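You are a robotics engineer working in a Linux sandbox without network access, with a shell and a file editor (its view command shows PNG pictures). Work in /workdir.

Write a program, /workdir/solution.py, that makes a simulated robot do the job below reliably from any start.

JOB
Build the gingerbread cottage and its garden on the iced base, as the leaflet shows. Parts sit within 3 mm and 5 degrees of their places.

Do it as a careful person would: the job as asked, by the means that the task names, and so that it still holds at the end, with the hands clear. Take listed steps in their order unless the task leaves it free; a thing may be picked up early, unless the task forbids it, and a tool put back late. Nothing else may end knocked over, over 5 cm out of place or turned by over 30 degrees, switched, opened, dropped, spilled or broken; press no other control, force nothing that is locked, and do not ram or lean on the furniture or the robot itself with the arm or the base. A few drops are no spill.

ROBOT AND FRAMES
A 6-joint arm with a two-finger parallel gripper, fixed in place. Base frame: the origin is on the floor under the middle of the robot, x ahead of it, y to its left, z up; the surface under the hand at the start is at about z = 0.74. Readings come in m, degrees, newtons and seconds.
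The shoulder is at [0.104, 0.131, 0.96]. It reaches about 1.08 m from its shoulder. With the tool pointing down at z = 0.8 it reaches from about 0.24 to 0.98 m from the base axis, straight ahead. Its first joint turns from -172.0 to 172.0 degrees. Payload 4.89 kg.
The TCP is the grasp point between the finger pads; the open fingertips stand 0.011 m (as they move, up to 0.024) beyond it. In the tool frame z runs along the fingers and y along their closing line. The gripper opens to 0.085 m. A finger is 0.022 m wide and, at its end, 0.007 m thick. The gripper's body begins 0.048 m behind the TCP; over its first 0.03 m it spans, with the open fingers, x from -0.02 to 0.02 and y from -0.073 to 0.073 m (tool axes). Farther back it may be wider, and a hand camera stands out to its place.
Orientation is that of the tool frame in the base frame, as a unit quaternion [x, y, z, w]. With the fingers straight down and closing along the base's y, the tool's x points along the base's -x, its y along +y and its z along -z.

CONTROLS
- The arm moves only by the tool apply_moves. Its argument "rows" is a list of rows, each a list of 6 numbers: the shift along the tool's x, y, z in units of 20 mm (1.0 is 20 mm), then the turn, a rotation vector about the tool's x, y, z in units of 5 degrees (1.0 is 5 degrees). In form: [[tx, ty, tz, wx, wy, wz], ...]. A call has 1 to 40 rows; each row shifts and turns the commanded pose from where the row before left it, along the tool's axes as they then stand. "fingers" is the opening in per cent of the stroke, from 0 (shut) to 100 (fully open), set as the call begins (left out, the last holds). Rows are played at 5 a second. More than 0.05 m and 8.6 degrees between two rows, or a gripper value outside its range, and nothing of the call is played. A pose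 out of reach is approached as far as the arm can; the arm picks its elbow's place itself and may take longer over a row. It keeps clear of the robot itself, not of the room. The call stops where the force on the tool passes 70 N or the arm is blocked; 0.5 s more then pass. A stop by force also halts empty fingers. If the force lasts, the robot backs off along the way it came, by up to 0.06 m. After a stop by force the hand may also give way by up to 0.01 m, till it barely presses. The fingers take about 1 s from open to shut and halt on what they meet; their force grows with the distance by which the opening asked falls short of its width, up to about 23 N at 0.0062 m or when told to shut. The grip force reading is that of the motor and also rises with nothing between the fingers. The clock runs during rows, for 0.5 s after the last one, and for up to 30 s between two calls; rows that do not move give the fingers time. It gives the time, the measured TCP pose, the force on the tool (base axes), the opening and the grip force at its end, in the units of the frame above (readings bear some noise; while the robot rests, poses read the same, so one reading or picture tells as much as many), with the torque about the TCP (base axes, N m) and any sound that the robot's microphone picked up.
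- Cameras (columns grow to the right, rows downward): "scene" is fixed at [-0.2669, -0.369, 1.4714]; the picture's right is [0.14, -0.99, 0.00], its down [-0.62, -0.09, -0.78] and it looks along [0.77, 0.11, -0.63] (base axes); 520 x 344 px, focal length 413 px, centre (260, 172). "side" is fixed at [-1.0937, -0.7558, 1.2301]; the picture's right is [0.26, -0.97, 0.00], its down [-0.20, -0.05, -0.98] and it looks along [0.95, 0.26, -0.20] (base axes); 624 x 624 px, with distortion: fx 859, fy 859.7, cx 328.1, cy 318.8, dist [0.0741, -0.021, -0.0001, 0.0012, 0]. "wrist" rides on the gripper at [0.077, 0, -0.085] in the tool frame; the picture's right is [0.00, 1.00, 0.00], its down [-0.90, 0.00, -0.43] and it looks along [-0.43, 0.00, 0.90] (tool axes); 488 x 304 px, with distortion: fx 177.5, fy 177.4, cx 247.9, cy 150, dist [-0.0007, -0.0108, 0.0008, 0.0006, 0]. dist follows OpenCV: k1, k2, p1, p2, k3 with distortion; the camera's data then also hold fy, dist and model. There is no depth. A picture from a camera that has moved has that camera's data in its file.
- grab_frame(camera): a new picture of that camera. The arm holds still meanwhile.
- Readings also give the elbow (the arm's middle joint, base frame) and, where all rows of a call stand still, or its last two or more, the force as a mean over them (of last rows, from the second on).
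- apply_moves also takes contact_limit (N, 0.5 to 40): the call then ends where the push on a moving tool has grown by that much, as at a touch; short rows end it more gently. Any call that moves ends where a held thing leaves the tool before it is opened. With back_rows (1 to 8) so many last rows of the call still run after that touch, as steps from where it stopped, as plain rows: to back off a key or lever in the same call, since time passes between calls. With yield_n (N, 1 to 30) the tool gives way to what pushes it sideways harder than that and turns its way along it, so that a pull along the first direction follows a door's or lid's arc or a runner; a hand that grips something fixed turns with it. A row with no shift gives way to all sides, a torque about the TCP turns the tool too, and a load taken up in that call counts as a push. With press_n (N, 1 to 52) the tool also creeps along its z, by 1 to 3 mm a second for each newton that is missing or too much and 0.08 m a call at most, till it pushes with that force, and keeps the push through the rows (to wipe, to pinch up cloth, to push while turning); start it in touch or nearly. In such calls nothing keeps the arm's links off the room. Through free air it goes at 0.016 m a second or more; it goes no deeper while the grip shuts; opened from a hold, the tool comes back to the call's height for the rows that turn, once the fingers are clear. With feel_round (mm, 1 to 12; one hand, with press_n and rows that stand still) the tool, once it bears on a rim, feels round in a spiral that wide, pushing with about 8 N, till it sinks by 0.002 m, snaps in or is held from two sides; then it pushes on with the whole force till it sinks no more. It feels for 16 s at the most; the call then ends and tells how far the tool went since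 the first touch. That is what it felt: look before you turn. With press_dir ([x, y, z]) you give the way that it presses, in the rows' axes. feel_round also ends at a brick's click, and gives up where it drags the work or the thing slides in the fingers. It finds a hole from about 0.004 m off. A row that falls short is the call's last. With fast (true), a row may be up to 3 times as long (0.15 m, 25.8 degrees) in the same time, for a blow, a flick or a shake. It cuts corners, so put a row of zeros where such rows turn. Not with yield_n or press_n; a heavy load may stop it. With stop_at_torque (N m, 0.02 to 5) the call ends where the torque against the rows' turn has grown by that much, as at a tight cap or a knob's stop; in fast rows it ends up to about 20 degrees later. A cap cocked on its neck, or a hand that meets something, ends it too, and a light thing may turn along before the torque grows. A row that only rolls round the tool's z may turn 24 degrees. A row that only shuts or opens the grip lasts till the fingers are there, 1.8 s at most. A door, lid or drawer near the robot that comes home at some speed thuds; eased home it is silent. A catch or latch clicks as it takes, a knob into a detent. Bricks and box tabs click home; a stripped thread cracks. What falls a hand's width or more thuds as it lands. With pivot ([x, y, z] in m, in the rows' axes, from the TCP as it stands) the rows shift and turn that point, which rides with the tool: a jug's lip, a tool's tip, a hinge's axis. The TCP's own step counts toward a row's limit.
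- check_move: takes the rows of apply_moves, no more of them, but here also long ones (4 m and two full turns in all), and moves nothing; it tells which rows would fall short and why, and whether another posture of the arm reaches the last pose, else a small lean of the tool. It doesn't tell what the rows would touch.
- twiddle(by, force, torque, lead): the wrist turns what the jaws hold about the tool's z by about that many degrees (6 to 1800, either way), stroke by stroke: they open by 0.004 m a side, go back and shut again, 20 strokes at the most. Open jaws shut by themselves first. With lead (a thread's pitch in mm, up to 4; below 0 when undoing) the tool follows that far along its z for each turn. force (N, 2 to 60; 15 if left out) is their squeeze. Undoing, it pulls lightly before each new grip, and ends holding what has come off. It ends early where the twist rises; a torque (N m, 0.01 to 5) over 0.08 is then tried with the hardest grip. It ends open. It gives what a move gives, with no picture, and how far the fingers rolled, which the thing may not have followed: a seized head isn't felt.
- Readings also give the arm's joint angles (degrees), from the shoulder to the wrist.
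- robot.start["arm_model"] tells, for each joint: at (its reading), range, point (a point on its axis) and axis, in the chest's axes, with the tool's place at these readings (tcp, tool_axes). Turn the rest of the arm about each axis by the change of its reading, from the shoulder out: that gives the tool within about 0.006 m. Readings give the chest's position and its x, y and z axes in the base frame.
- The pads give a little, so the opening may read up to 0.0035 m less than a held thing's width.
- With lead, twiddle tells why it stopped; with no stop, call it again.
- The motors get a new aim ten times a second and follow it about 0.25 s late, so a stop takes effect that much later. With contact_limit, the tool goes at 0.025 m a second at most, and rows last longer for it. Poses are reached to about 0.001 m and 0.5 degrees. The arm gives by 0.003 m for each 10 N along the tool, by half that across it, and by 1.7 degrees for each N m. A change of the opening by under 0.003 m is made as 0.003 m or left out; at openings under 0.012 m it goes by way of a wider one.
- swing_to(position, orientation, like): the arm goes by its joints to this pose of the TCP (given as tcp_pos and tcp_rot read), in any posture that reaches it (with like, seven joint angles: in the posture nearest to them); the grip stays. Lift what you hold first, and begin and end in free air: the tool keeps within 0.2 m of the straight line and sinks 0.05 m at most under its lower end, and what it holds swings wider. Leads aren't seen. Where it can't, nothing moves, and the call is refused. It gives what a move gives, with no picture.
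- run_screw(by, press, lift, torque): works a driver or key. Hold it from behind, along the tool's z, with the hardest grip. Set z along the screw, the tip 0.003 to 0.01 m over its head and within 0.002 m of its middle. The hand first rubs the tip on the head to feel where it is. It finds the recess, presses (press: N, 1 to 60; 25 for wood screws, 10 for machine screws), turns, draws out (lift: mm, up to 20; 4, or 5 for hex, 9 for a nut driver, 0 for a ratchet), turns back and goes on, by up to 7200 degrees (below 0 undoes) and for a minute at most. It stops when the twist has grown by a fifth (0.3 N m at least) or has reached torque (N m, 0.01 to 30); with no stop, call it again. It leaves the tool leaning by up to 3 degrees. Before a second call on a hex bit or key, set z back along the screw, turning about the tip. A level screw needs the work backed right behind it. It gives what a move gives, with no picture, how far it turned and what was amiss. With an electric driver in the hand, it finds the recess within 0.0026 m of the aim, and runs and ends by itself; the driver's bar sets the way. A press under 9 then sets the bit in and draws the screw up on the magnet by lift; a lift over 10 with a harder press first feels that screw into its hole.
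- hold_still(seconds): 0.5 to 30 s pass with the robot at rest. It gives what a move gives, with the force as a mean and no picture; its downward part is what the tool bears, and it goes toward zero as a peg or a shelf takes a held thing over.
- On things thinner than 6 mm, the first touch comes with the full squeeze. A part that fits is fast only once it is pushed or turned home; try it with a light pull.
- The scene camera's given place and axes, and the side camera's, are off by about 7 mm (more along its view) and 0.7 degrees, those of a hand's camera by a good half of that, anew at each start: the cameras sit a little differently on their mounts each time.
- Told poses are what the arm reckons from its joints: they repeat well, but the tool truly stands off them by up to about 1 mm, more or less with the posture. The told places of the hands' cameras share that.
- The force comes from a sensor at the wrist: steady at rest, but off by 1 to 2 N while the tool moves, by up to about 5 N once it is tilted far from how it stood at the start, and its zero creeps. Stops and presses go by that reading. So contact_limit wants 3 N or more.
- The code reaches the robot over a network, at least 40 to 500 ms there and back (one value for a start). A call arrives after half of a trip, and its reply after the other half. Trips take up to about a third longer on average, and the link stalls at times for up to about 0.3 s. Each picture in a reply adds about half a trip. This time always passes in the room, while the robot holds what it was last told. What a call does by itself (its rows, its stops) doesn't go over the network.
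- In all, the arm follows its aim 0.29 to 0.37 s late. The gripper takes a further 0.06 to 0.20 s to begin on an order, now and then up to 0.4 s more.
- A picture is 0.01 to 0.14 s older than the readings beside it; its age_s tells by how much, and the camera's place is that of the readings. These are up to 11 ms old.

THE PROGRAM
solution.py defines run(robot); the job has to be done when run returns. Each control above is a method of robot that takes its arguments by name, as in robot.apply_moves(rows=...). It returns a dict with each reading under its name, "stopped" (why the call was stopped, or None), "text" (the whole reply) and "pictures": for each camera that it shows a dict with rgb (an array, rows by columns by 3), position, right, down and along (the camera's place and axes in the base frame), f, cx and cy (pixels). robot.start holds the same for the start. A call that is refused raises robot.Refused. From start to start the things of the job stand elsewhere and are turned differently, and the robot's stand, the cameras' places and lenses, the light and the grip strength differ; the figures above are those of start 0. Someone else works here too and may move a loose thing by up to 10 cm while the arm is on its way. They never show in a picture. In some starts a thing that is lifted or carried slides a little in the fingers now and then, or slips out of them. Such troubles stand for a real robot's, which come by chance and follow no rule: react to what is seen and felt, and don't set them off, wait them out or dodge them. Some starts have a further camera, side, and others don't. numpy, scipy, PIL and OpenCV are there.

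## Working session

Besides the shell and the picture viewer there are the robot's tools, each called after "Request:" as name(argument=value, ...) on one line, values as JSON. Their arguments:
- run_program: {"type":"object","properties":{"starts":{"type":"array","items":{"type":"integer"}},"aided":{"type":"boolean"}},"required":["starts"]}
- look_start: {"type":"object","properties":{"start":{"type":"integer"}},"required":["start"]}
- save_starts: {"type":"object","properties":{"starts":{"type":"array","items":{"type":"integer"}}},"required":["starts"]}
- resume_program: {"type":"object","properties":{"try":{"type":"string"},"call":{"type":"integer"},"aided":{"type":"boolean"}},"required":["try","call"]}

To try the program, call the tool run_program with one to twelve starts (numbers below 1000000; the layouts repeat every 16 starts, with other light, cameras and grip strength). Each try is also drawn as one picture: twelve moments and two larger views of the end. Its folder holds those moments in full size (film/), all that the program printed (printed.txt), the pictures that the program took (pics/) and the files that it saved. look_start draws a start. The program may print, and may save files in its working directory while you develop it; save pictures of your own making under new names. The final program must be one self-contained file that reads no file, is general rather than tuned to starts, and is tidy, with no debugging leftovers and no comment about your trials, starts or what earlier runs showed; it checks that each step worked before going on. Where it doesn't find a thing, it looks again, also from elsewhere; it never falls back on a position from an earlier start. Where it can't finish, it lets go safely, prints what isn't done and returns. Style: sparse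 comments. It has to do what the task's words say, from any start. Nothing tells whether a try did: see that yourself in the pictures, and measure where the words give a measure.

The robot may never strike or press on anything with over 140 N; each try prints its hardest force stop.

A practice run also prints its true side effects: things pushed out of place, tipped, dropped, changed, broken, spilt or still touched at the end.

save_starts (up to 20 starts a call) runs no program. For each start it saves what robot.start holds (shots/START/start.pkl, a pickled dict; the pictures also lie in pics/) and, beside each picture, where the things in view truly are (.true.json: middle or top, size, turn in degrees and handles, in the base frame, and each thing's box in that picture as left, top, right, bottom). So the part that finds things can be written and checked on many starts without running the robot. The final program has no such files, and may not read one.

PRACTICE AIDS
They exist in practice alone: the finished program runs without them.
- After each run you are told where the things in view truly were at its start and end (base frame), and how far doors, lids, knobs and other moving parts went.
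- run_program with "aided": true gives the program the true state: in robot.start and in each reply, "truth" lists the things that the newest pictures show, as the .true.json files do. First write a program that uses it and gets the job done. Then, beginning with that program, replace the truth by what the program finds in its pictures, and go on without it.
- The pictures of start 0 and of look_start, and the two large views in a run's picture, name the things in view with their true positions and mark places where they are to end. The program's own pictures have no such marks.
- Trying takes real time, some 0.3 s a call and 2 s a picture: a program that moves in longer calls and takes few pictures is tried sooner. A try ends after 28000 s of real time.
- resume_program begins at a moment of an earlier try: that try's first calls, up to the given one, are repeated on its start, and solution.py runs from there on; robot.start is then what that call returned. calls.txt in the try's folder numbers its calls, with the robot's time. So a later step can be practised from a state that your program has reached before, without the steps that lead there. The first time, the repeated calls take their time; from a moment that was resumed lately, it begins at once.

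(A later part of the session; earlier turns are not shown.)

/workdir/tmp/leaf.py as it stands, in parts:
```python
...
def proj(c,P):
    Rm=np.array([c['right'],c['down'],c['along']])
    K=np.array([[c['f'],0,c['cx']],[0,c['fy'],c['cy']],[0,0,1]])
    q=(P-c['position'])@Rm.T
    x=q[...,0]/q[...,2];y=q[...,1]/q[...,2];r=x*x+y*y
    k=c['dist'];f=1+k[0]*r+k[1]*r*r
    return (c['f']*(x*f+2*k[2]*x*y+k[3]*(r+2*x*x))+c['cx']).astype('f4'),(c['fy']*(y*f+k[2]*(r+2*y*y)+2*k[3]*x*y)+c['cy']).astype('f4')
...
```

Request:
run_program(starts=[7], aided=true)

```text
start 7: the program ran to its end; ended at 170 s after 108 calls; force stops 0; side effects: none; picture: runs/004_start7/film.png
truly, at the start (base frame, m): gingerbread wall middle [0.633, 0.003, 0.783], turned -135.0 degrees; gingerbread wall middle [0.682, -0.046, 0.783], turned -135.0 degrees; door gable middle [0.732, -0.096, 0.809], turned -135.0 degrees; window gable middle [0.781, -0.145, 0.809], turned -135.0 degrees; gingerbread roof middle [0.258, -0.385, 0.763], turned -45.0 degrees; gingerbread roof middle [0.329, -0.456, 0.763], turned -45.0 degrees; striped candy stick middle [0.212, -0.502, 0.77], turned -135.0 degrees; notched tree biscuit middle [0.406, -0.513, 0.791], turned -135.0 degrees; pointed tree biscuit middle [0.336, -0.583, 0.802], turned -135.0 degrees; orange lollipop middle [0.739, -0.249, 0.756], turned -112.0 degrees; iced cottage base middle [0.491, -0.279, 0.759], turned -135.0 degrees; grey biscuit board middle [0.491, -0.279, 0.755], turned -135.0 degrees; cottage leaflet middle [0.865, -0.396, 0.873], turned -147.0 degrees
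truly, at the end (base frame, m): gingerbread wall middle [0.633, 0.003, 0.783], turned -135.0 degrees; gingerbread wall middle [0.682, -0.046, 0.783], turned -135.0 degrees; door gable middle [0.732, -0.096, 0.809], turned -135.0 degrees; window gable middle [0.781, -0.145, 0.809], turned -135.0 degrees; gingerbread roof middle [0.258, -0.385, 0.763], turned -45.0 degrees; gingerbread roof middle [0.329, -0.456, 0.763], turned -45.0 degrees; striped candy stick middle [0.212, -0.502, 0.77], turned -135.0 degrees; notched tree biscuit middle [0.406, -0.513, 0.791], turned -135.0 degrees; pointed tree biscuit middle [0.336, -0.583, 0.802], turned -135.0 degrees; orange lollipop middle [0.739, -0.249, 0.756], turned -112.0 degrees; cottage leaflet middle [0.865, -0.396, 0.873], turned -147.0 degrees; grey biscuit board middle [0.491, -0.279, 0.755], turned -135.0 degrees; iced cottage base middle [0.491, -0.279, 0.759], turned -135.0 degrees
 None
10 [0, 0, 0.018] 180 85 0.17 err [-0.0005 -0.0008  0.    ] [-35.6, 22.9, 0.0, 114.4, 134.0, 110.2, -80.0] None
11 [0, 0, 0.018] 180 55 0.2 err [ 0.0008  0.0004 -0.    ] [-55.4, 13.9, 0.0, 119.6, 131.7, 80.6, -100.6] None
12 [-0.3, -0.1, 0.03] 135 64 0.2 err [-0.0002  0.0002  0.0007] [-13.6, 18.9, 0.0, 109.7, 129.1, 89.6, -13.3] None
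13 [-0.3, -0.1, 0.03] 90 45 0.17 err [ 0.0003  0.0002 -0.0003] [-6.9, 21.1, 0.0, 121.2, 157.9, 101.8, 36.5] None
14 [-0.3, -0.1, 0.04] 90 30 0.16 err [-0.0004  0.0004 -0.0001] [-1.8, 25.0, 0.0, 126.9, 178.1, 112.8, 37.7] None
15 [-0.3, 0.04, 0.07] 90 45 0.17 err [ 0.0005  0.0003 -0.0005] [-15.2, 26.9, 0.0, 103.6, 147.7, 99.5, 28.3] None
16 [-0.3, 0.04, 0.07] 90 35 0.18 err [-0.0007  0.0002  0.0008] [-12.2, 25.9, 0.0, 111.1, 162.4, 105.5, 29.4] None
17 [-0.3, 0.04, 0.07] 60 50 0.18 err [0.0002 0.0001 0.    ] [-13.4, 29.5, 0.0, 93.3, 129.6, 102.7, 60.9] None
18 [-0.3, -0.065, 0.05] 0 70 0.17 err [ 0.0003 -0.0004  0.0003] [-17.9, 21.8, 0.0, 107.9, 132.2, 85.2, 117.4] None
19 [-0.3, 0.075, 0.08] 0 70 0.17 err [0.0005 0.0004 0.    ] [-23.2, 32.5, 0.0, 85.3, 119.8, 85.0, 112.0] None
20 [-0.3, 0.075, 0.08] -45 70 0.2 err [-0.0001 -0.0006  0.0007] [-21.5, 30.5, 0.0, 84.9, 120.7, 87.8, 158.7] None
21 [-0.3, 0.11, 0.07] -80 65 0.18 err [-0.0129  0.0096  0.0408] [-21.7, 32.8, 0.0, 78.5, 114.2, 89.4, 175.1] None
22 [-0.21, -0.1, 0.02] 0 75 0.15 err [0.0001 0.0002 0.    ] [-29.4, 17.0, 0.0, 126.9, 146.6, 79.6, 105.8] None
23 [0.24, -0.04, 0.02] 90 85 0.16 err [ 0.0007 -0.0001 -0.    ] [-71.1, 26.1, 0.0, 105.6, 113.2, 98.7, -24.7] None
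24 [0.24, -0.09, 0.02] 90 40 0.15 err [-0.0003  0.0009 -0.0003] [-92.7, 9.4, 0.0, 150.4, 176.9, 72.2, -45.0] None
25 [0.355, -0.04, 0.02] 90 80 0.15 err [ 0.0006  0.0003 -0.0004] [-82.0, 28.5, 0.0, 103.8, 119.7, 99.0, -35.9] None
26 [0.275, 0.105, 0.05] 90 45 0.16 err [0.0002 0.0001 0.0001] [-77.4, 23.2, 0.0, 114.9, 154.4, 79.5, -31.0] None
27 [0.275, 0.105, 0.05] 90 35 0.17 err [-0.0001 -0.0006 -0.0001] [-81.1, 21.9, 0.0, 124.2, 170.9, 73.0, -32.5] None
28 [0.275, 0.105, 0.05] 0 70 0.17 err [-0.0003  0.      0.0001] [-75.5, 28.2, 0.0, 96.0, 121.5, 85.2, 59.8] None
29 [0.355, -0.04, 0.02] 0 45 0.15 err [-0.0003  0.0002 -0.0003] [-80.1, 21.4, 0.0, 124.9, 157.9, 106.0, 53.6] None
30 [-0.197, 0.154, 0.01] 90 75 0.15 err [ 0.0001 -0.0001  0.0003] [-31.9, 49.3, 0.0, 67.0, 106.0, 87.8, 13.1] None
31 [-0.197, 0.154, 0.01] 20 70 0.15 err [ 0.0001 -0.0001  0.    ] [-34.1, 42.3, 0.0, 82.4, 123.9, 84.4, 81.0] None
```

```bash
cd /workdir; python3 - <<'E'
import pickle, numpy as np, cv2
log=pickle.load(open('runs/004_start7/log.pkl','rb'))
def m(ks,out):
    ims=[]
    for k in ks:
        im=cv2.resize(log[k][1]['pictures']['wrist']['rgb'][:250,84:404,::-1],None,fx=2,fy=2,interpolation=cv2.INTER_CUBIC)
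        cv2.putText(im,str(k),(5,20),0,0.7,(0,255,255),2); ims.append(im)
    cv2.imwrite(out,np.vstack([np.hstack(ims[i:i+3]) for i in range(0,len(ims),3)]))
m([13,14,15,16,18,19,20,21,22],'tmp/a.png')
m([23,24,25,26,27,28,29,30,31],'tmp/b.png')
E
```

```text
(no output)
```

View /workdir/tmp/a.png

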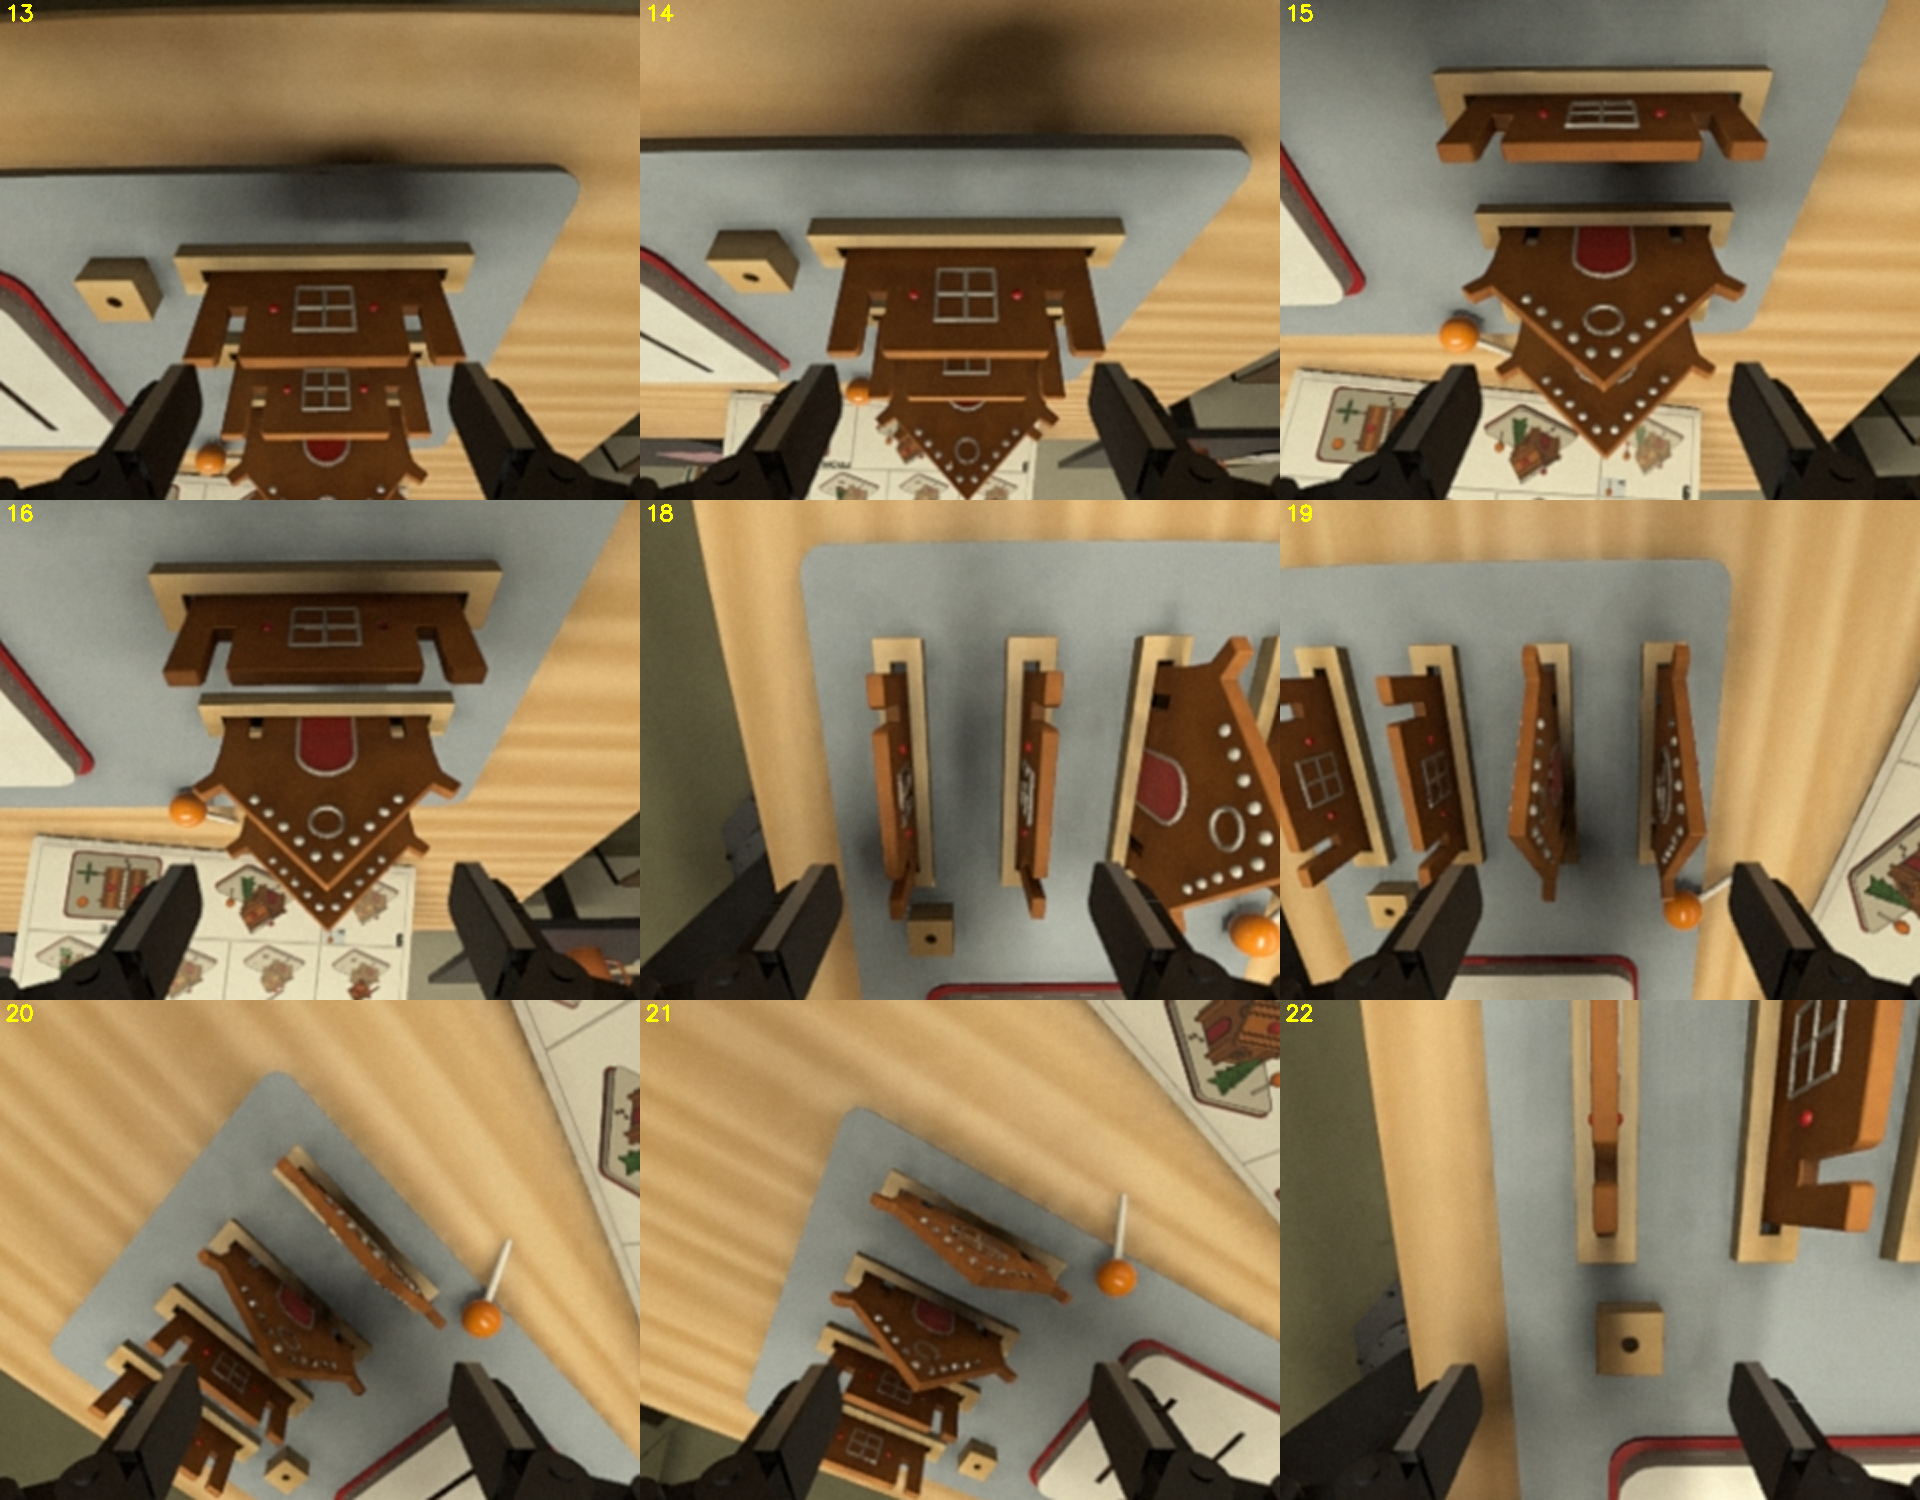

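View /workdir/tmp/b.png

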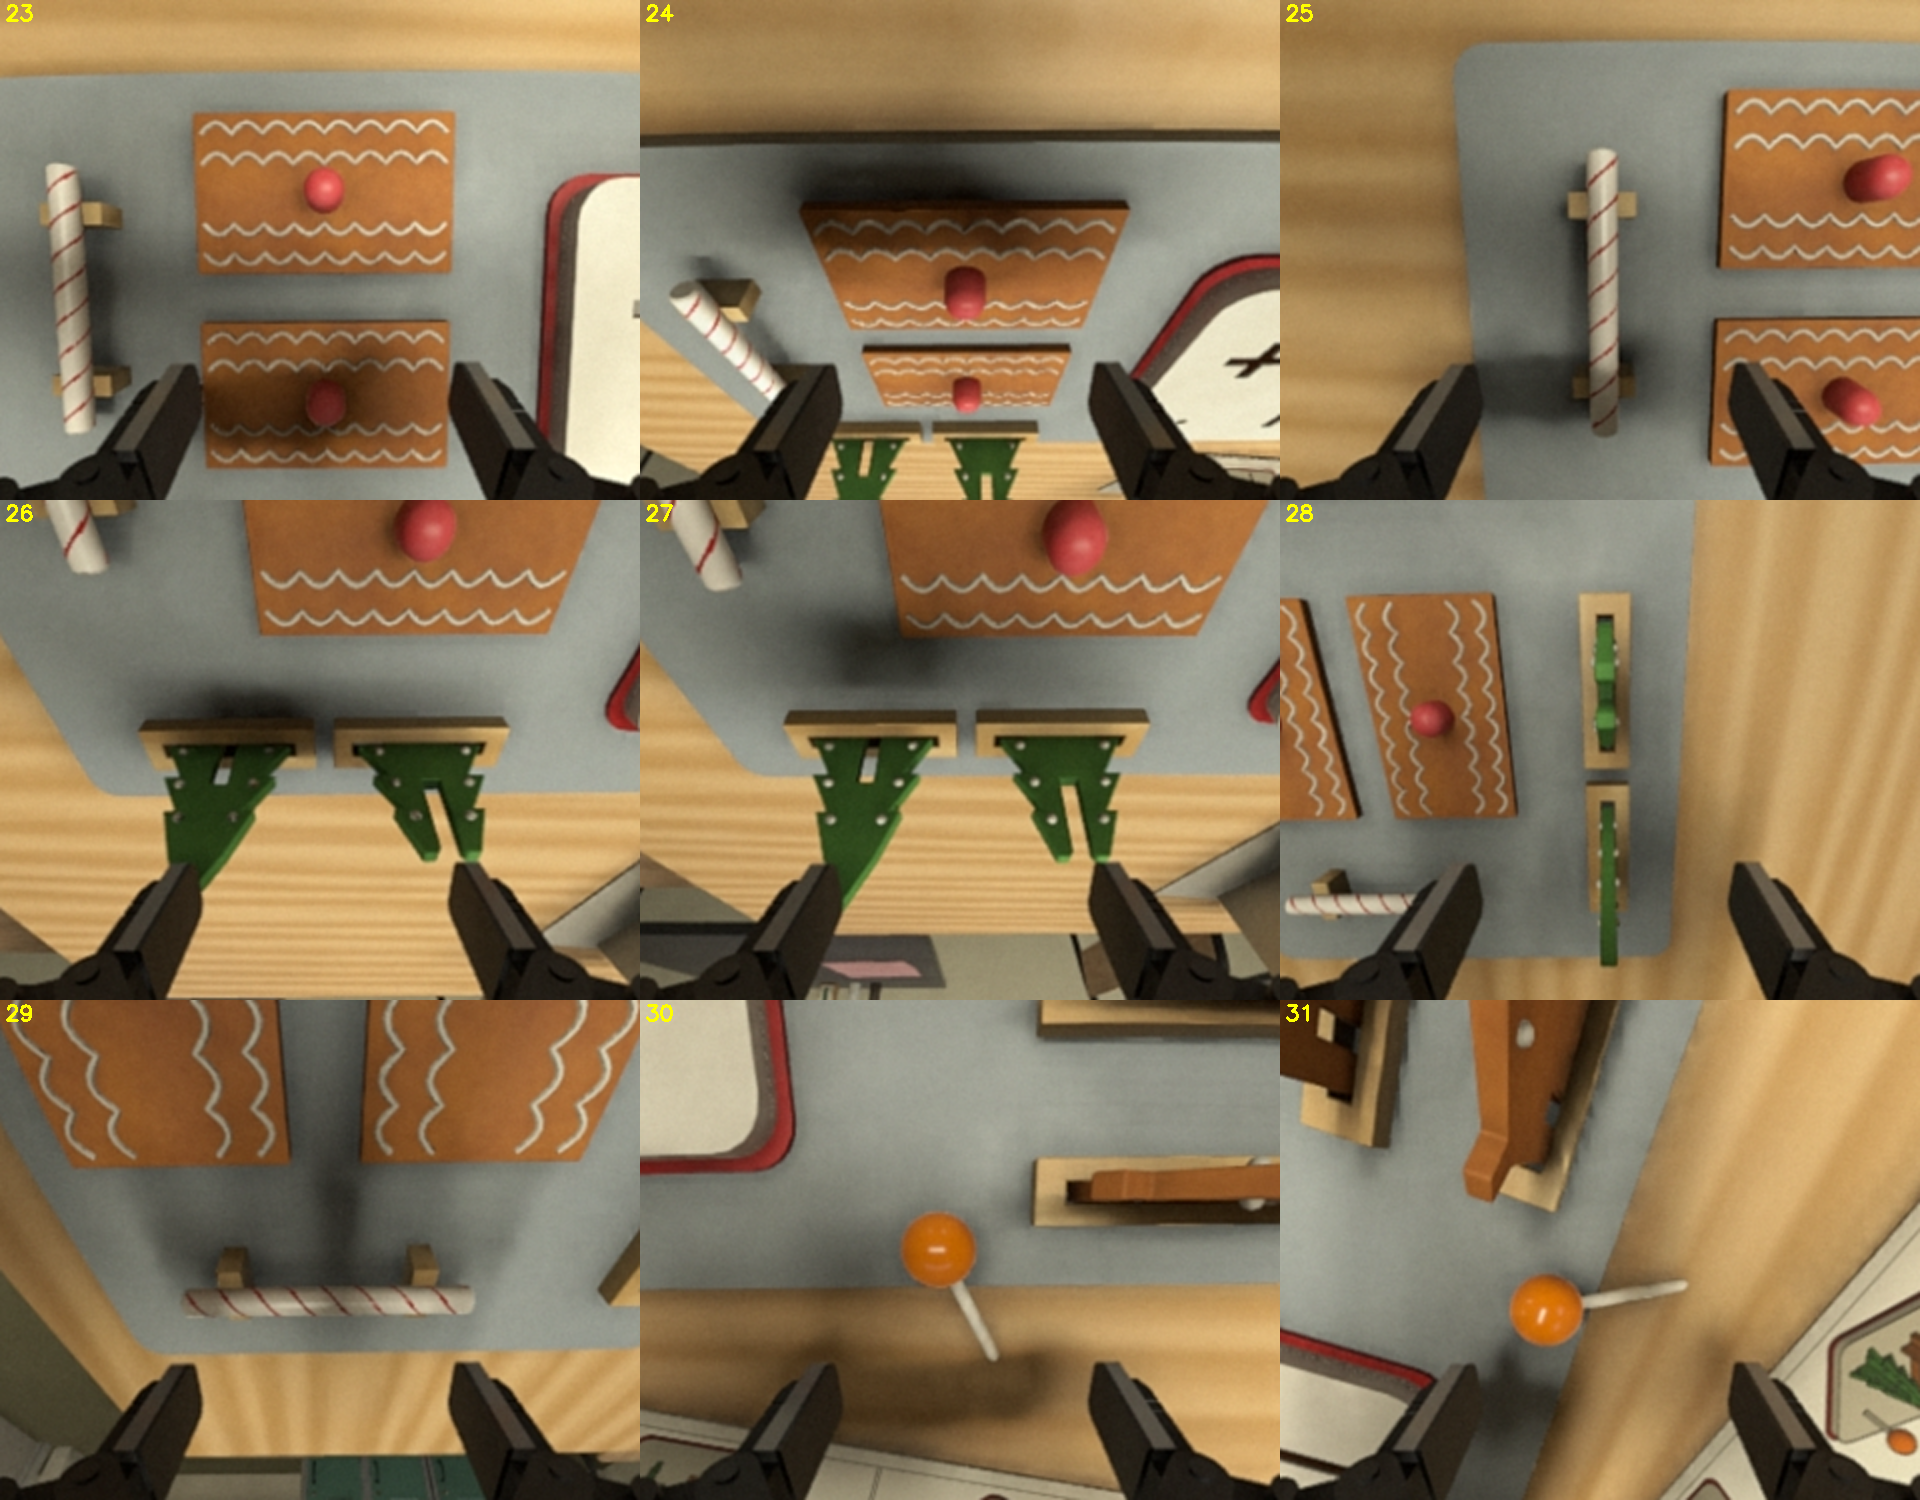

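```bash
cd /workdir; cat > tmp/geo.py <<'E'
import pickle, numpy as np, cv2
from scipy.spatial.transform import Rotation as Rot
from scipy.optimize import least_squares
from scipy.ndimage import map_coordinates, gaussian_filter1d
def campose(c,cal):
    R=np.array([c['right'],c['down'],c['along']]).T
    U,_,V=np.linalg.svd(R);R=U@V
    return c['position']+R@cal[:3], R@Rot.from_rotvec(cal[3:6]).as_matrix()
def proj(c,P,cal=np.zeros(6)):
    p,R=campose(c,cal)
    q=(P-p)@R
    x=q[...,0]/q[...,2];y=q[...,1]/q[...,2];r=x*x+y*y
    k=c['dist'];f=1+k[0]*r+k[1]*r*r
    return np.stack([c['f']*(x*f+2*k[2]*x*y+k[3]*(r+2*x*x))+c['cx'],c['fy']*(y*f+k[2]*(r+2*y*y)+2*k[3]*x*y)+c['cy']],-1)
def frame(b):
    return np.array(b[:3]),Rot.from_rotvec([0,0,b[3]]).as_matrix()
def rect(c,cal,b,o,ex,ey,xr,yr,ppm=5,grid=10):
    """rectified picture of the plane o+x*ex+y*ey (board frame, mm)"""
    t,B=frame(b)
    xs=np.arange(xr[0]*ppm,xr[1]*ppm+1)/ppm; ys=np.arange(yr[1]*ppm,yr[0]*ppm-1,-1)/ppm
    X,Y=np.meshgrid(xs,ys)
    P=(np.array(o)+X[...,None]*np.array(ex)+Y[...,None]*np.array(ey))/1000@B.T+t
    uv=proj(c,P,cal).astype('f4')
    im=cv2.remap(c['rgb'][:,:,::-1],uv[...,0],uv[...,1],cv2.INTER_CUBIC)
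    if grid:
        o2=im.copy()
        for x in range(int(np.ceil(xr[0]/grid))*grid,xr[1]+1,grid):
            i=int((x-xr[0])*ppm); cv2.line(o2,(i,0),(i,im.shape[0]),(255,255,0),1); cv2.putText(im,str(x),(i+1,10),0,0.35,(0,255,255),1); cv2.putText(o2,str(x),(i+1,10),0,0.35,(0,255,255),1)
        for y in range(int(np.ceil(yr[0]/grid))*grid,yr[1]+1,grid):
            j=int((yr[1]-y)*ppm); cv2.line(o2,(0,j),(im.shape[1],j),(255,255,0),1); cv2.putText(im,str(y),(1,j-2),0,0.35,(0,255,255),1); cv2.putText(o2,str(y),(1,j-2),0,0.35,(0,255,255),1)
        im=cv2.addWeighted(im,0.7,o2,0.3,0)
    return im
E
python3 - <<'E'
import sys; sys.path.insert(0,'tmp')
from geo import *
log=pickle.load(open('runs/004_start7/log.pkl','rb'))
b=[0.4914,-0.2793,0.75,np.radians(-135)]
ims=[rect(log[k][1]['pictures']['wrist'],np.zeros(6),b,[0,0,18],[1,0,0],[0,1,0],(-135,135),(-105,105),3.5) for k in (0,2,8,10)]
cv2.imwrite('tmp/a.png',np.vstack([np.hstack(ims[:2]),np.hstack(ims[2:])]))
E
```

```text
(no output)
```

View /workdir/tmp/a.png

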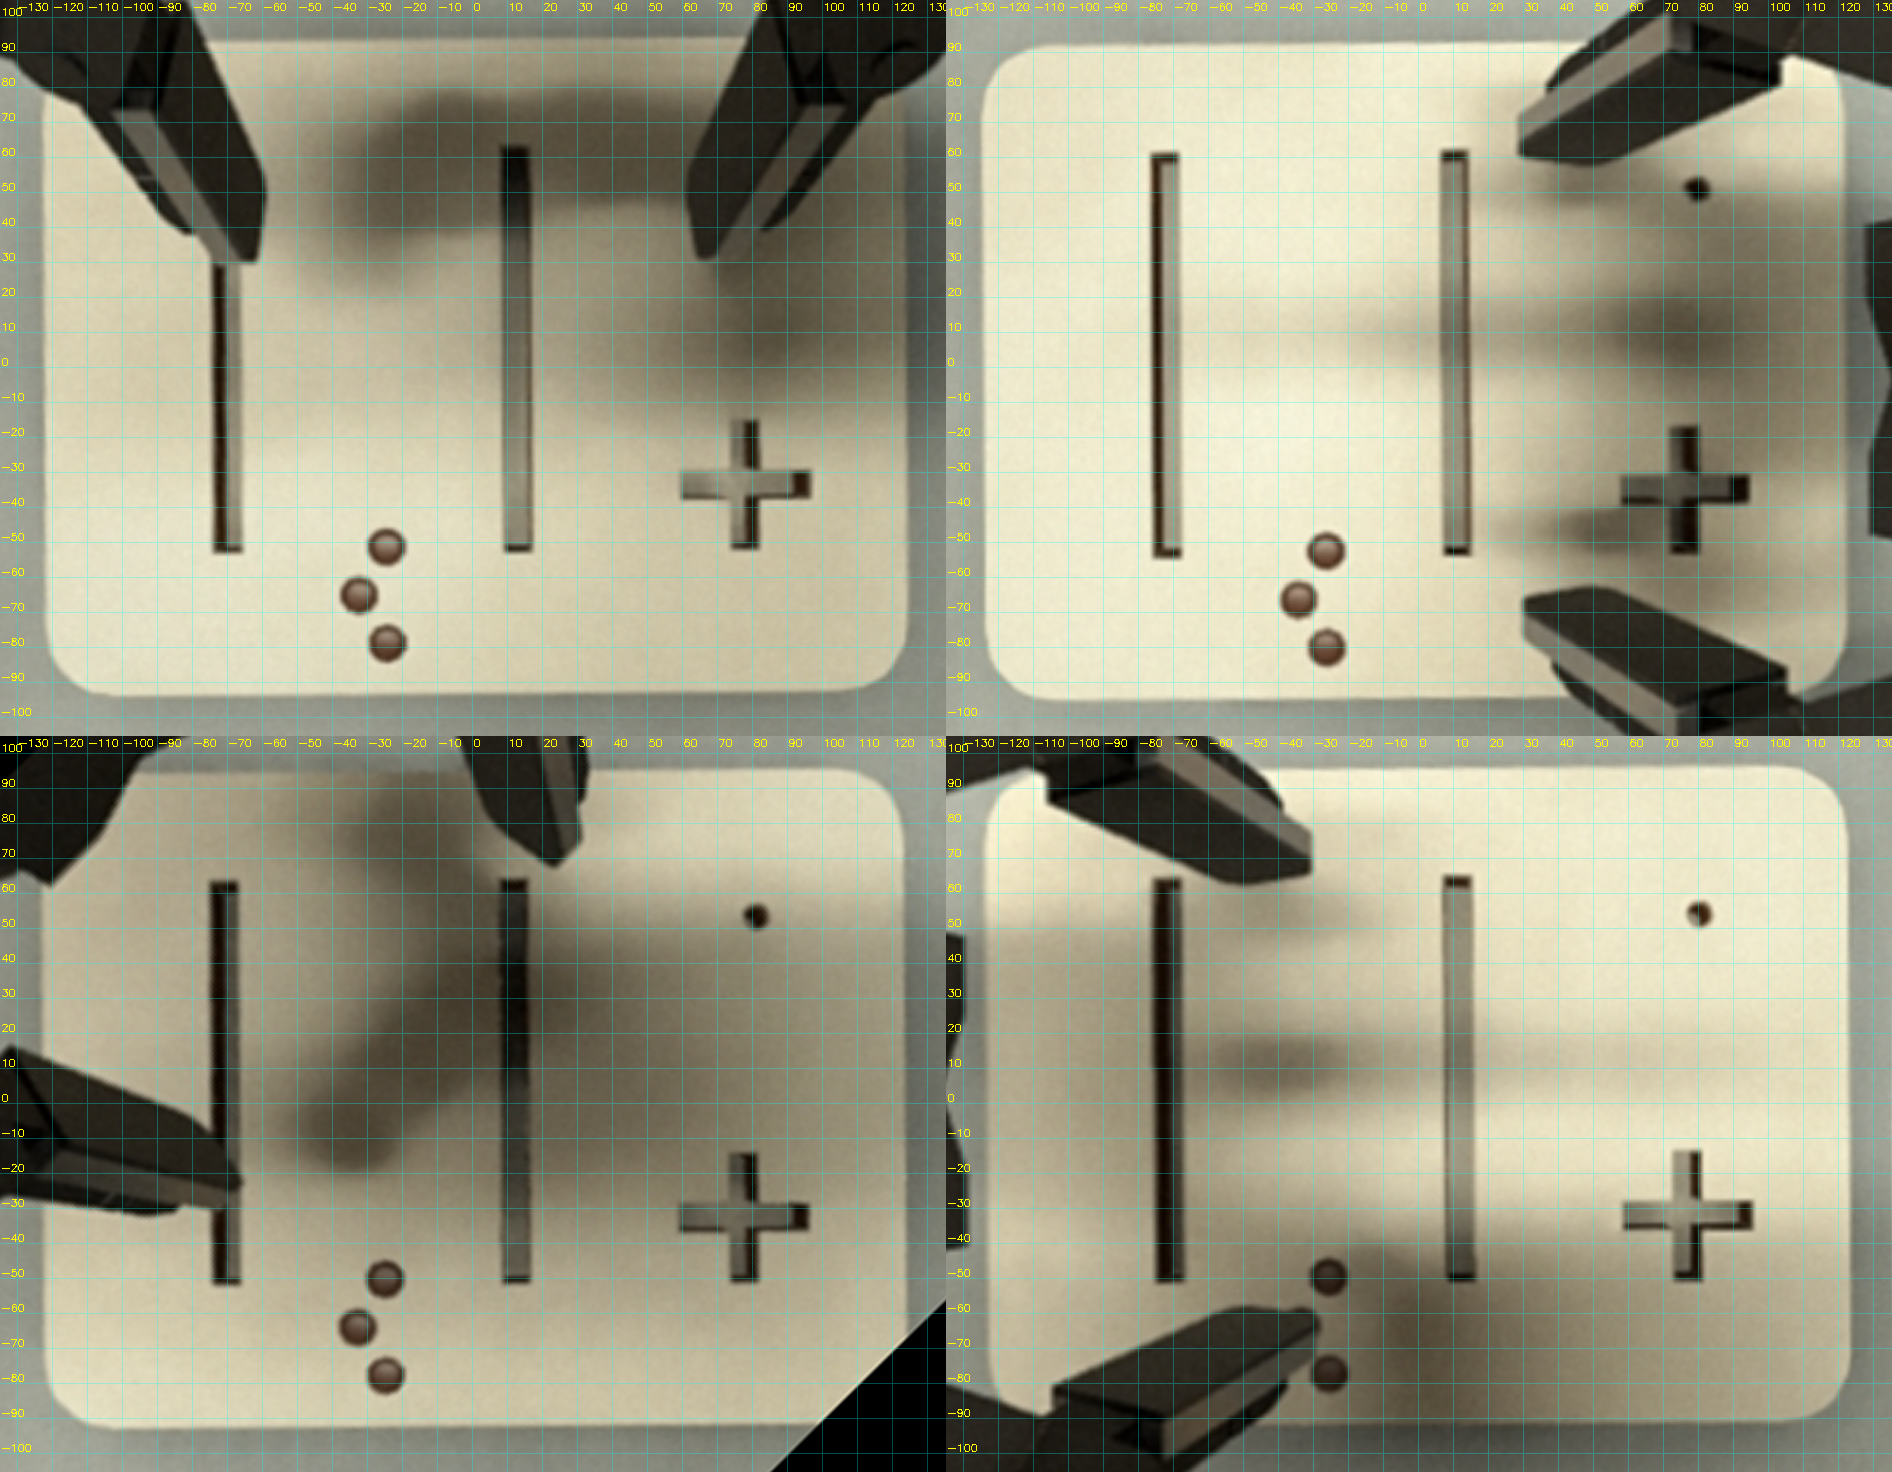

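```bash
cd /workdir; cat > tmp/cal0.py <<'E'
import sys; sys.path.insert(0,'tmp')
from geo import *
log=pickle.load(open('runs/004_start7/log.pkl','rb'))
views=[log[k][1]['pictures']['wrist'] for k in range(12)]
names=['L','W','s1','s2','sw','v0','v1','cu','cv','ca','cw','hu','hv','hr']
m0=np.array([125,95,-72,12,4.2,-53,65,78,-34,18.5,4.2,82,54,3.7])
def seg(a,b,n,out):
    a=np.array(a,float);b=np.array(b,float);t=(np.arange(n)+0.5)/n
    return np.c_[a+(b-a)*t[:,None]],np.tile(out,(n,1))
def model(m):
    L,W,s1,s2,sw,v0,v1,cu,cv,ca,cw,hu,hv,hr=m
    S=[]
    for s in(-1,1):
        S+=[seg((s*L,-70),(s*L,70),30,(s,0)),seg((-100,s*W),(100,s*W),40,(0,s))]
        for u in(s1,s2): S+=[seg((u+s*sw,v0+3),(u+s*sw,v1-3),30,(-s,0))]
        for t in(-1,1):
            S+=[seg((cu+s*cw,cv+t*7),(cu+s*cw,cv+t*16),4,(-s,0)),seg((cu+t*7,cv+s*cw),(cu+t*16,cv+s*cw),4,(0,-s))]
        S+=[seg((cu+s*ca,cv-2),(cu+s*ca,cv+2),3,(-s,0)),seg((cu-2,cv+s*ca),(cu+2,cv+s*ca),3,(0,-s))]
    for u in(s1,s2): S+=[seg((u-2,v0),(u+2,v0),3,(0,1)),seg((u-2,v1),(u+2,v1),3,(0,-1))]
    a=np.arange(12)*np.pi/6;d=np.c_[np.cos(a),np.sin(a)]
    S+=[((hu,hv)+hr*d,-d)]
    P=np.vstack([s[0] for s in S]);N=np.vstack([s[1] for s in S])
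    return np.c_[P,np.full(len(P),18)]/1000,np.c_[N,np.zeros(len(N))]
def fing(c):
    g=cv2.GaussianBlur(c['rgb'].astype('f4').max(2),(0,0),1)
    m=np.zeros(g.shape,'u1')
    cv2.fillPoly(m,[np.array([[0,304],[20,270],[100,235],[135,190],[160,175],[192,175],[192,215],[178,265],[310,265],[300,175],[335,175],[360,195],[390,235],[470,270],[488,304]])],1)
    return m
x=np.r_[np.zeros(6),0.4914,-0.2793,0.75,np.radians(-135),m0]
def pts(x,c):
    P,N=model(x[10:]);t,B=frame(x[6:10])
    return proj(c,P@B.T+t,x[:6]),proj(c,(P+N*1e-4)@B.T+t,x[:6]),proj(c,(P+np.cross(N,[0,0,1])*1e-4)@B.T+t,x[:6])
for it,rng in enumerate([5,4,3,2,2]):
    obs=[]
    for c in views:
        p,pn,pt=pts(x,c);t=pt-p;t/=np.linalg.norm(t,axis=1)[:,None];n=t[:,::-1]*[1,-1];n*=np.sign(((pn-p)*n).sum(1))[:,None]
        g=c['rgb'].astype('f4')[...,1]
        s=np.arange(-rng-1,rng+1.01,0.1)
        q=p[:,None]+s[None,:,None]*n[:,None]
        pr=sum(map_coordinates(g,[q[...,1]+k*t[:,None,1],q[...,0]+k*t[:,None,0]],order=3) for k in(-0.7,0,0.7))/3
        d=-gaussian_filter1d(pr,4,axis=1,order=1)[:,10:-10]*10
        i=d.argmax(1);ok=(i>0)&(i<d.shape[1]-1)&(d.max(1)>8)
        ok&=(p[:,0]>6)&(p[:,0]<482)&(p[:,1]>6)&(p[:,1]<298)
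        pi=np.clip(p.round().astype(int),0,[487,303]);ok&=fing(c)[pi[:,1],pi[:,0]]==0
        obs.append((ok,n[ok],(p+s[10:-10][i][:,None]*n)[ok]))
    def res(x,split=False):
        P,N=model(x[10:]);t,B=frame(x[6:10]);Pw=P@B.T+t
        r=[((proj(c,Pw[ok],x[:6])-q)*n).sum(1) for c,(ok,n,q) in zip(views,obs)]
        return r if split else np.concatenate(r)
    r=least_squares(res,x,loss='cauchy',f_scale=0.3 if it>1 else 1,x_scale='jac');x=r.x
    print(it,np.median(abs(r.fun)),np.round(x[:3]*1000,2),np.round(np.degrees(x[3:6]),3),np.round(x[6:9],5),np.degrees(x[9]))
print(dict(zip(names,np.round(x[10:],2).tolist())))
print([round(float(np.median(abs(a))),3) for a in res(x,True)])
# per view offsets
for k,c in enumerate(views):
    ok,n,q=obs[k];P,N=model(x[10:])
    def f(d):
        t,B=frame(x[6:10]+d);return ((proj(c,P[ok]@B.T+t,x[:6])-q)*n).sum(1)
    r=least_squares(f,np.zeros(4),loss='cauchy',f_scale=0.3,x_scale='jac')
    print(k,np.round(r.x[:3]*1000,2),round(np.degrees(r.x[3]),3),round(np.median(abs(r.fun)),3))
pickle.dump(x,open('tmp/cal7.pkl','wb'))
E
python3 tmp/cal0.py
```

```text
0 0.17129612215262388 [ 1.59 -0.06 -1.83] [-0.092 -0.051  0.518] [ 0.49255 -0.27935  0.74881] -135.11296808780943
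1 0.15325179206516404 [ 1.64 -0.02 -1.64] [-0.075 -0.056  0.505] [ 0.49256 -0.27933  0.74878] -135.10958573725358
2 0.14238467141406608 [ 1.67  0.02 -1.77] [-0.061 -0.069  0.506] [ 0.49253 -0.27937  0.7487 ] -135.1088165086187
3 0.1095197354771501 [ 1.66  0.03 -1.68] [-0.057 -0.067  0.505] [ 0.49253 -0.27936  0.74869] -135.10820662680547
4 0.10266362918635212 [ 1.66  0.03 -1.66] [-0.058 -0.066  0.506] [ 0.49253 -0.27936  0.74868] -135.10744517579005
{'L': 125.27, 'W': 95.21, 's1': -72.24, 's2': 11.93, 'sw': 4.21, 'v0': -53.89, 'v1': 63.73, 'cu': 78.13, 'cv': -35.18, 'ca': 18.79, 'cw': 4.21, 'hu': 82.33, 'hv': 52.14, 'hr': 3.37}
[0.101, 0.103, 0.101, 0.102, 0.102, 0.198, 0.1, 0.191, 0.1, 0.201, 0.197, 0.202]
0 [-0.05 -0.08 -0.02] -0.015 0.099
1 [-0.11 -0.12  0.15] -0.064 0.111
2 [-0.06  0.13 -0.02] -0.004 0.059
3 [-0.07  0.07 -0.03] -0.049 0.115
4 [-0.02 -0.16  0.08] 0.026 0.081
5 [ 0.06 -0.07 -0.4 ] 0.048 0.125
6 [ 0.05  0.05 -0.15] -0.008 0.092
7 [ 0.03  0.05 -0.05] -0.083 0.144
8 [0.07 0.12 0.01] -0.009 0.067
9 [ 0.06 -0.31 -0.18] 0.016 0.175
10 [-0.02  0.03  0.22] 0.004 0.138
11 [ 0.1   0.37 -0.1 ] -0.008 0.163
```

```bash
cd /workdir; sed -e 's/^x=np.r_.*/x=np.r_[np.zeros(6),0.4914,-0.2793,0.75,np.radians(-135),m0]/' tmp/cal0.py > tmp/cal1.py
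cat >> tmp/cal1.py <<'E'
def res2(y):
    x=y[:-3];P,N=model(x[10:]);t,B=frame(x[6:10]);Pw=P@B.T+t
    out=[]
    for c,(ok,n,q) in zip(views,obs):
        c=dict(c,cx=c['cx']+y[-3],cy=c['cy']+y[-2],f=c['f']+y[-1],fy=c['fy']+y[-1])
        out.append(((proj(c,Pw[ok],x[:6])-q)*n).sum(1))
    return np.concatenate(out)
r=least_squares(res2,np.r_[x,0,0,0],loss='cauchy',f_scale=0.3,x_scale='jac');y=r.x
print(y[-3:],np.median(abs(r.fun)),np.round(y[:3]*1000,2),np.round(np.degrees(y[3:6]),3),np.round(y[6:9],5),np.degrees(y[9]))
print(dict(zip(names,np.round(y[10:-3],2).tolist())))
E
python3 tmp/cal1.py | tail -2
python3 - <<'E'
import sys; sys.path.insert(0,'tmp')
from geo import *
log=pickle.load(open('runs/004_start7/log.pkl','rb'))
x=pickle.load(open('tmp/cal7.pkl','rb'))
V=lambda k:log[k][1]['pictures']['wrist']
a=rect(V(14),x[:6],x[6:10],[-300,-103.5,0],[1,0,0],[0,0,1],(-75,75),(-5,75),6.5)
b=rect(V(16),x[:6],x[6:10],[-300,36.5,0],[1,0,0],[0,0,1],(-75,75),(-5,125),6.5)
c=rect(V(13),x[:6],x[6:10],[-300,-103.5,0],[1,0,0],[0,0,1],(-75,75),(-5,75),6.5)
d=rect(V(27),x[:6],x[6:10],[275,101.5,0],[1,0,0],[0,0,1],(-85,85),(-5,110),6.5)
d=cv2.resize(d,(b.shape[1],b.shape[0]*0+int(d.shape[0]*b.shape[1]/d.shape[1])));d=cv2.copyMakeBorder(d,0,b.shape[0]-d.shape[0],0,0,0)
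cv2.imwrite('tmp/a.png',np.hstack([np.vstack([a,b]),np.vstack([c,d])]))
E
```

```text
[-0.89023915 -0.44754525  1.08716295] 0.13189841187500329 [ 0.79 -0.41 -3.11] [-0.059 -0.063  0.367] [ 0.49254 -0.27934  0.7487 ] -134.94705490028045
{'L': 125.56, 'W': 95.41, 's1': -72.39, 's2': 11.97, 'sw': 4.23, 'v0': -53.98, 'v1': 63.86, 'cu': 78.33, 'cv': -35.22, 'ca': 18.84, 'cw': 4.21, 'hu': 82.54, 'hv': 52.27, 'hr': 3.38}
```

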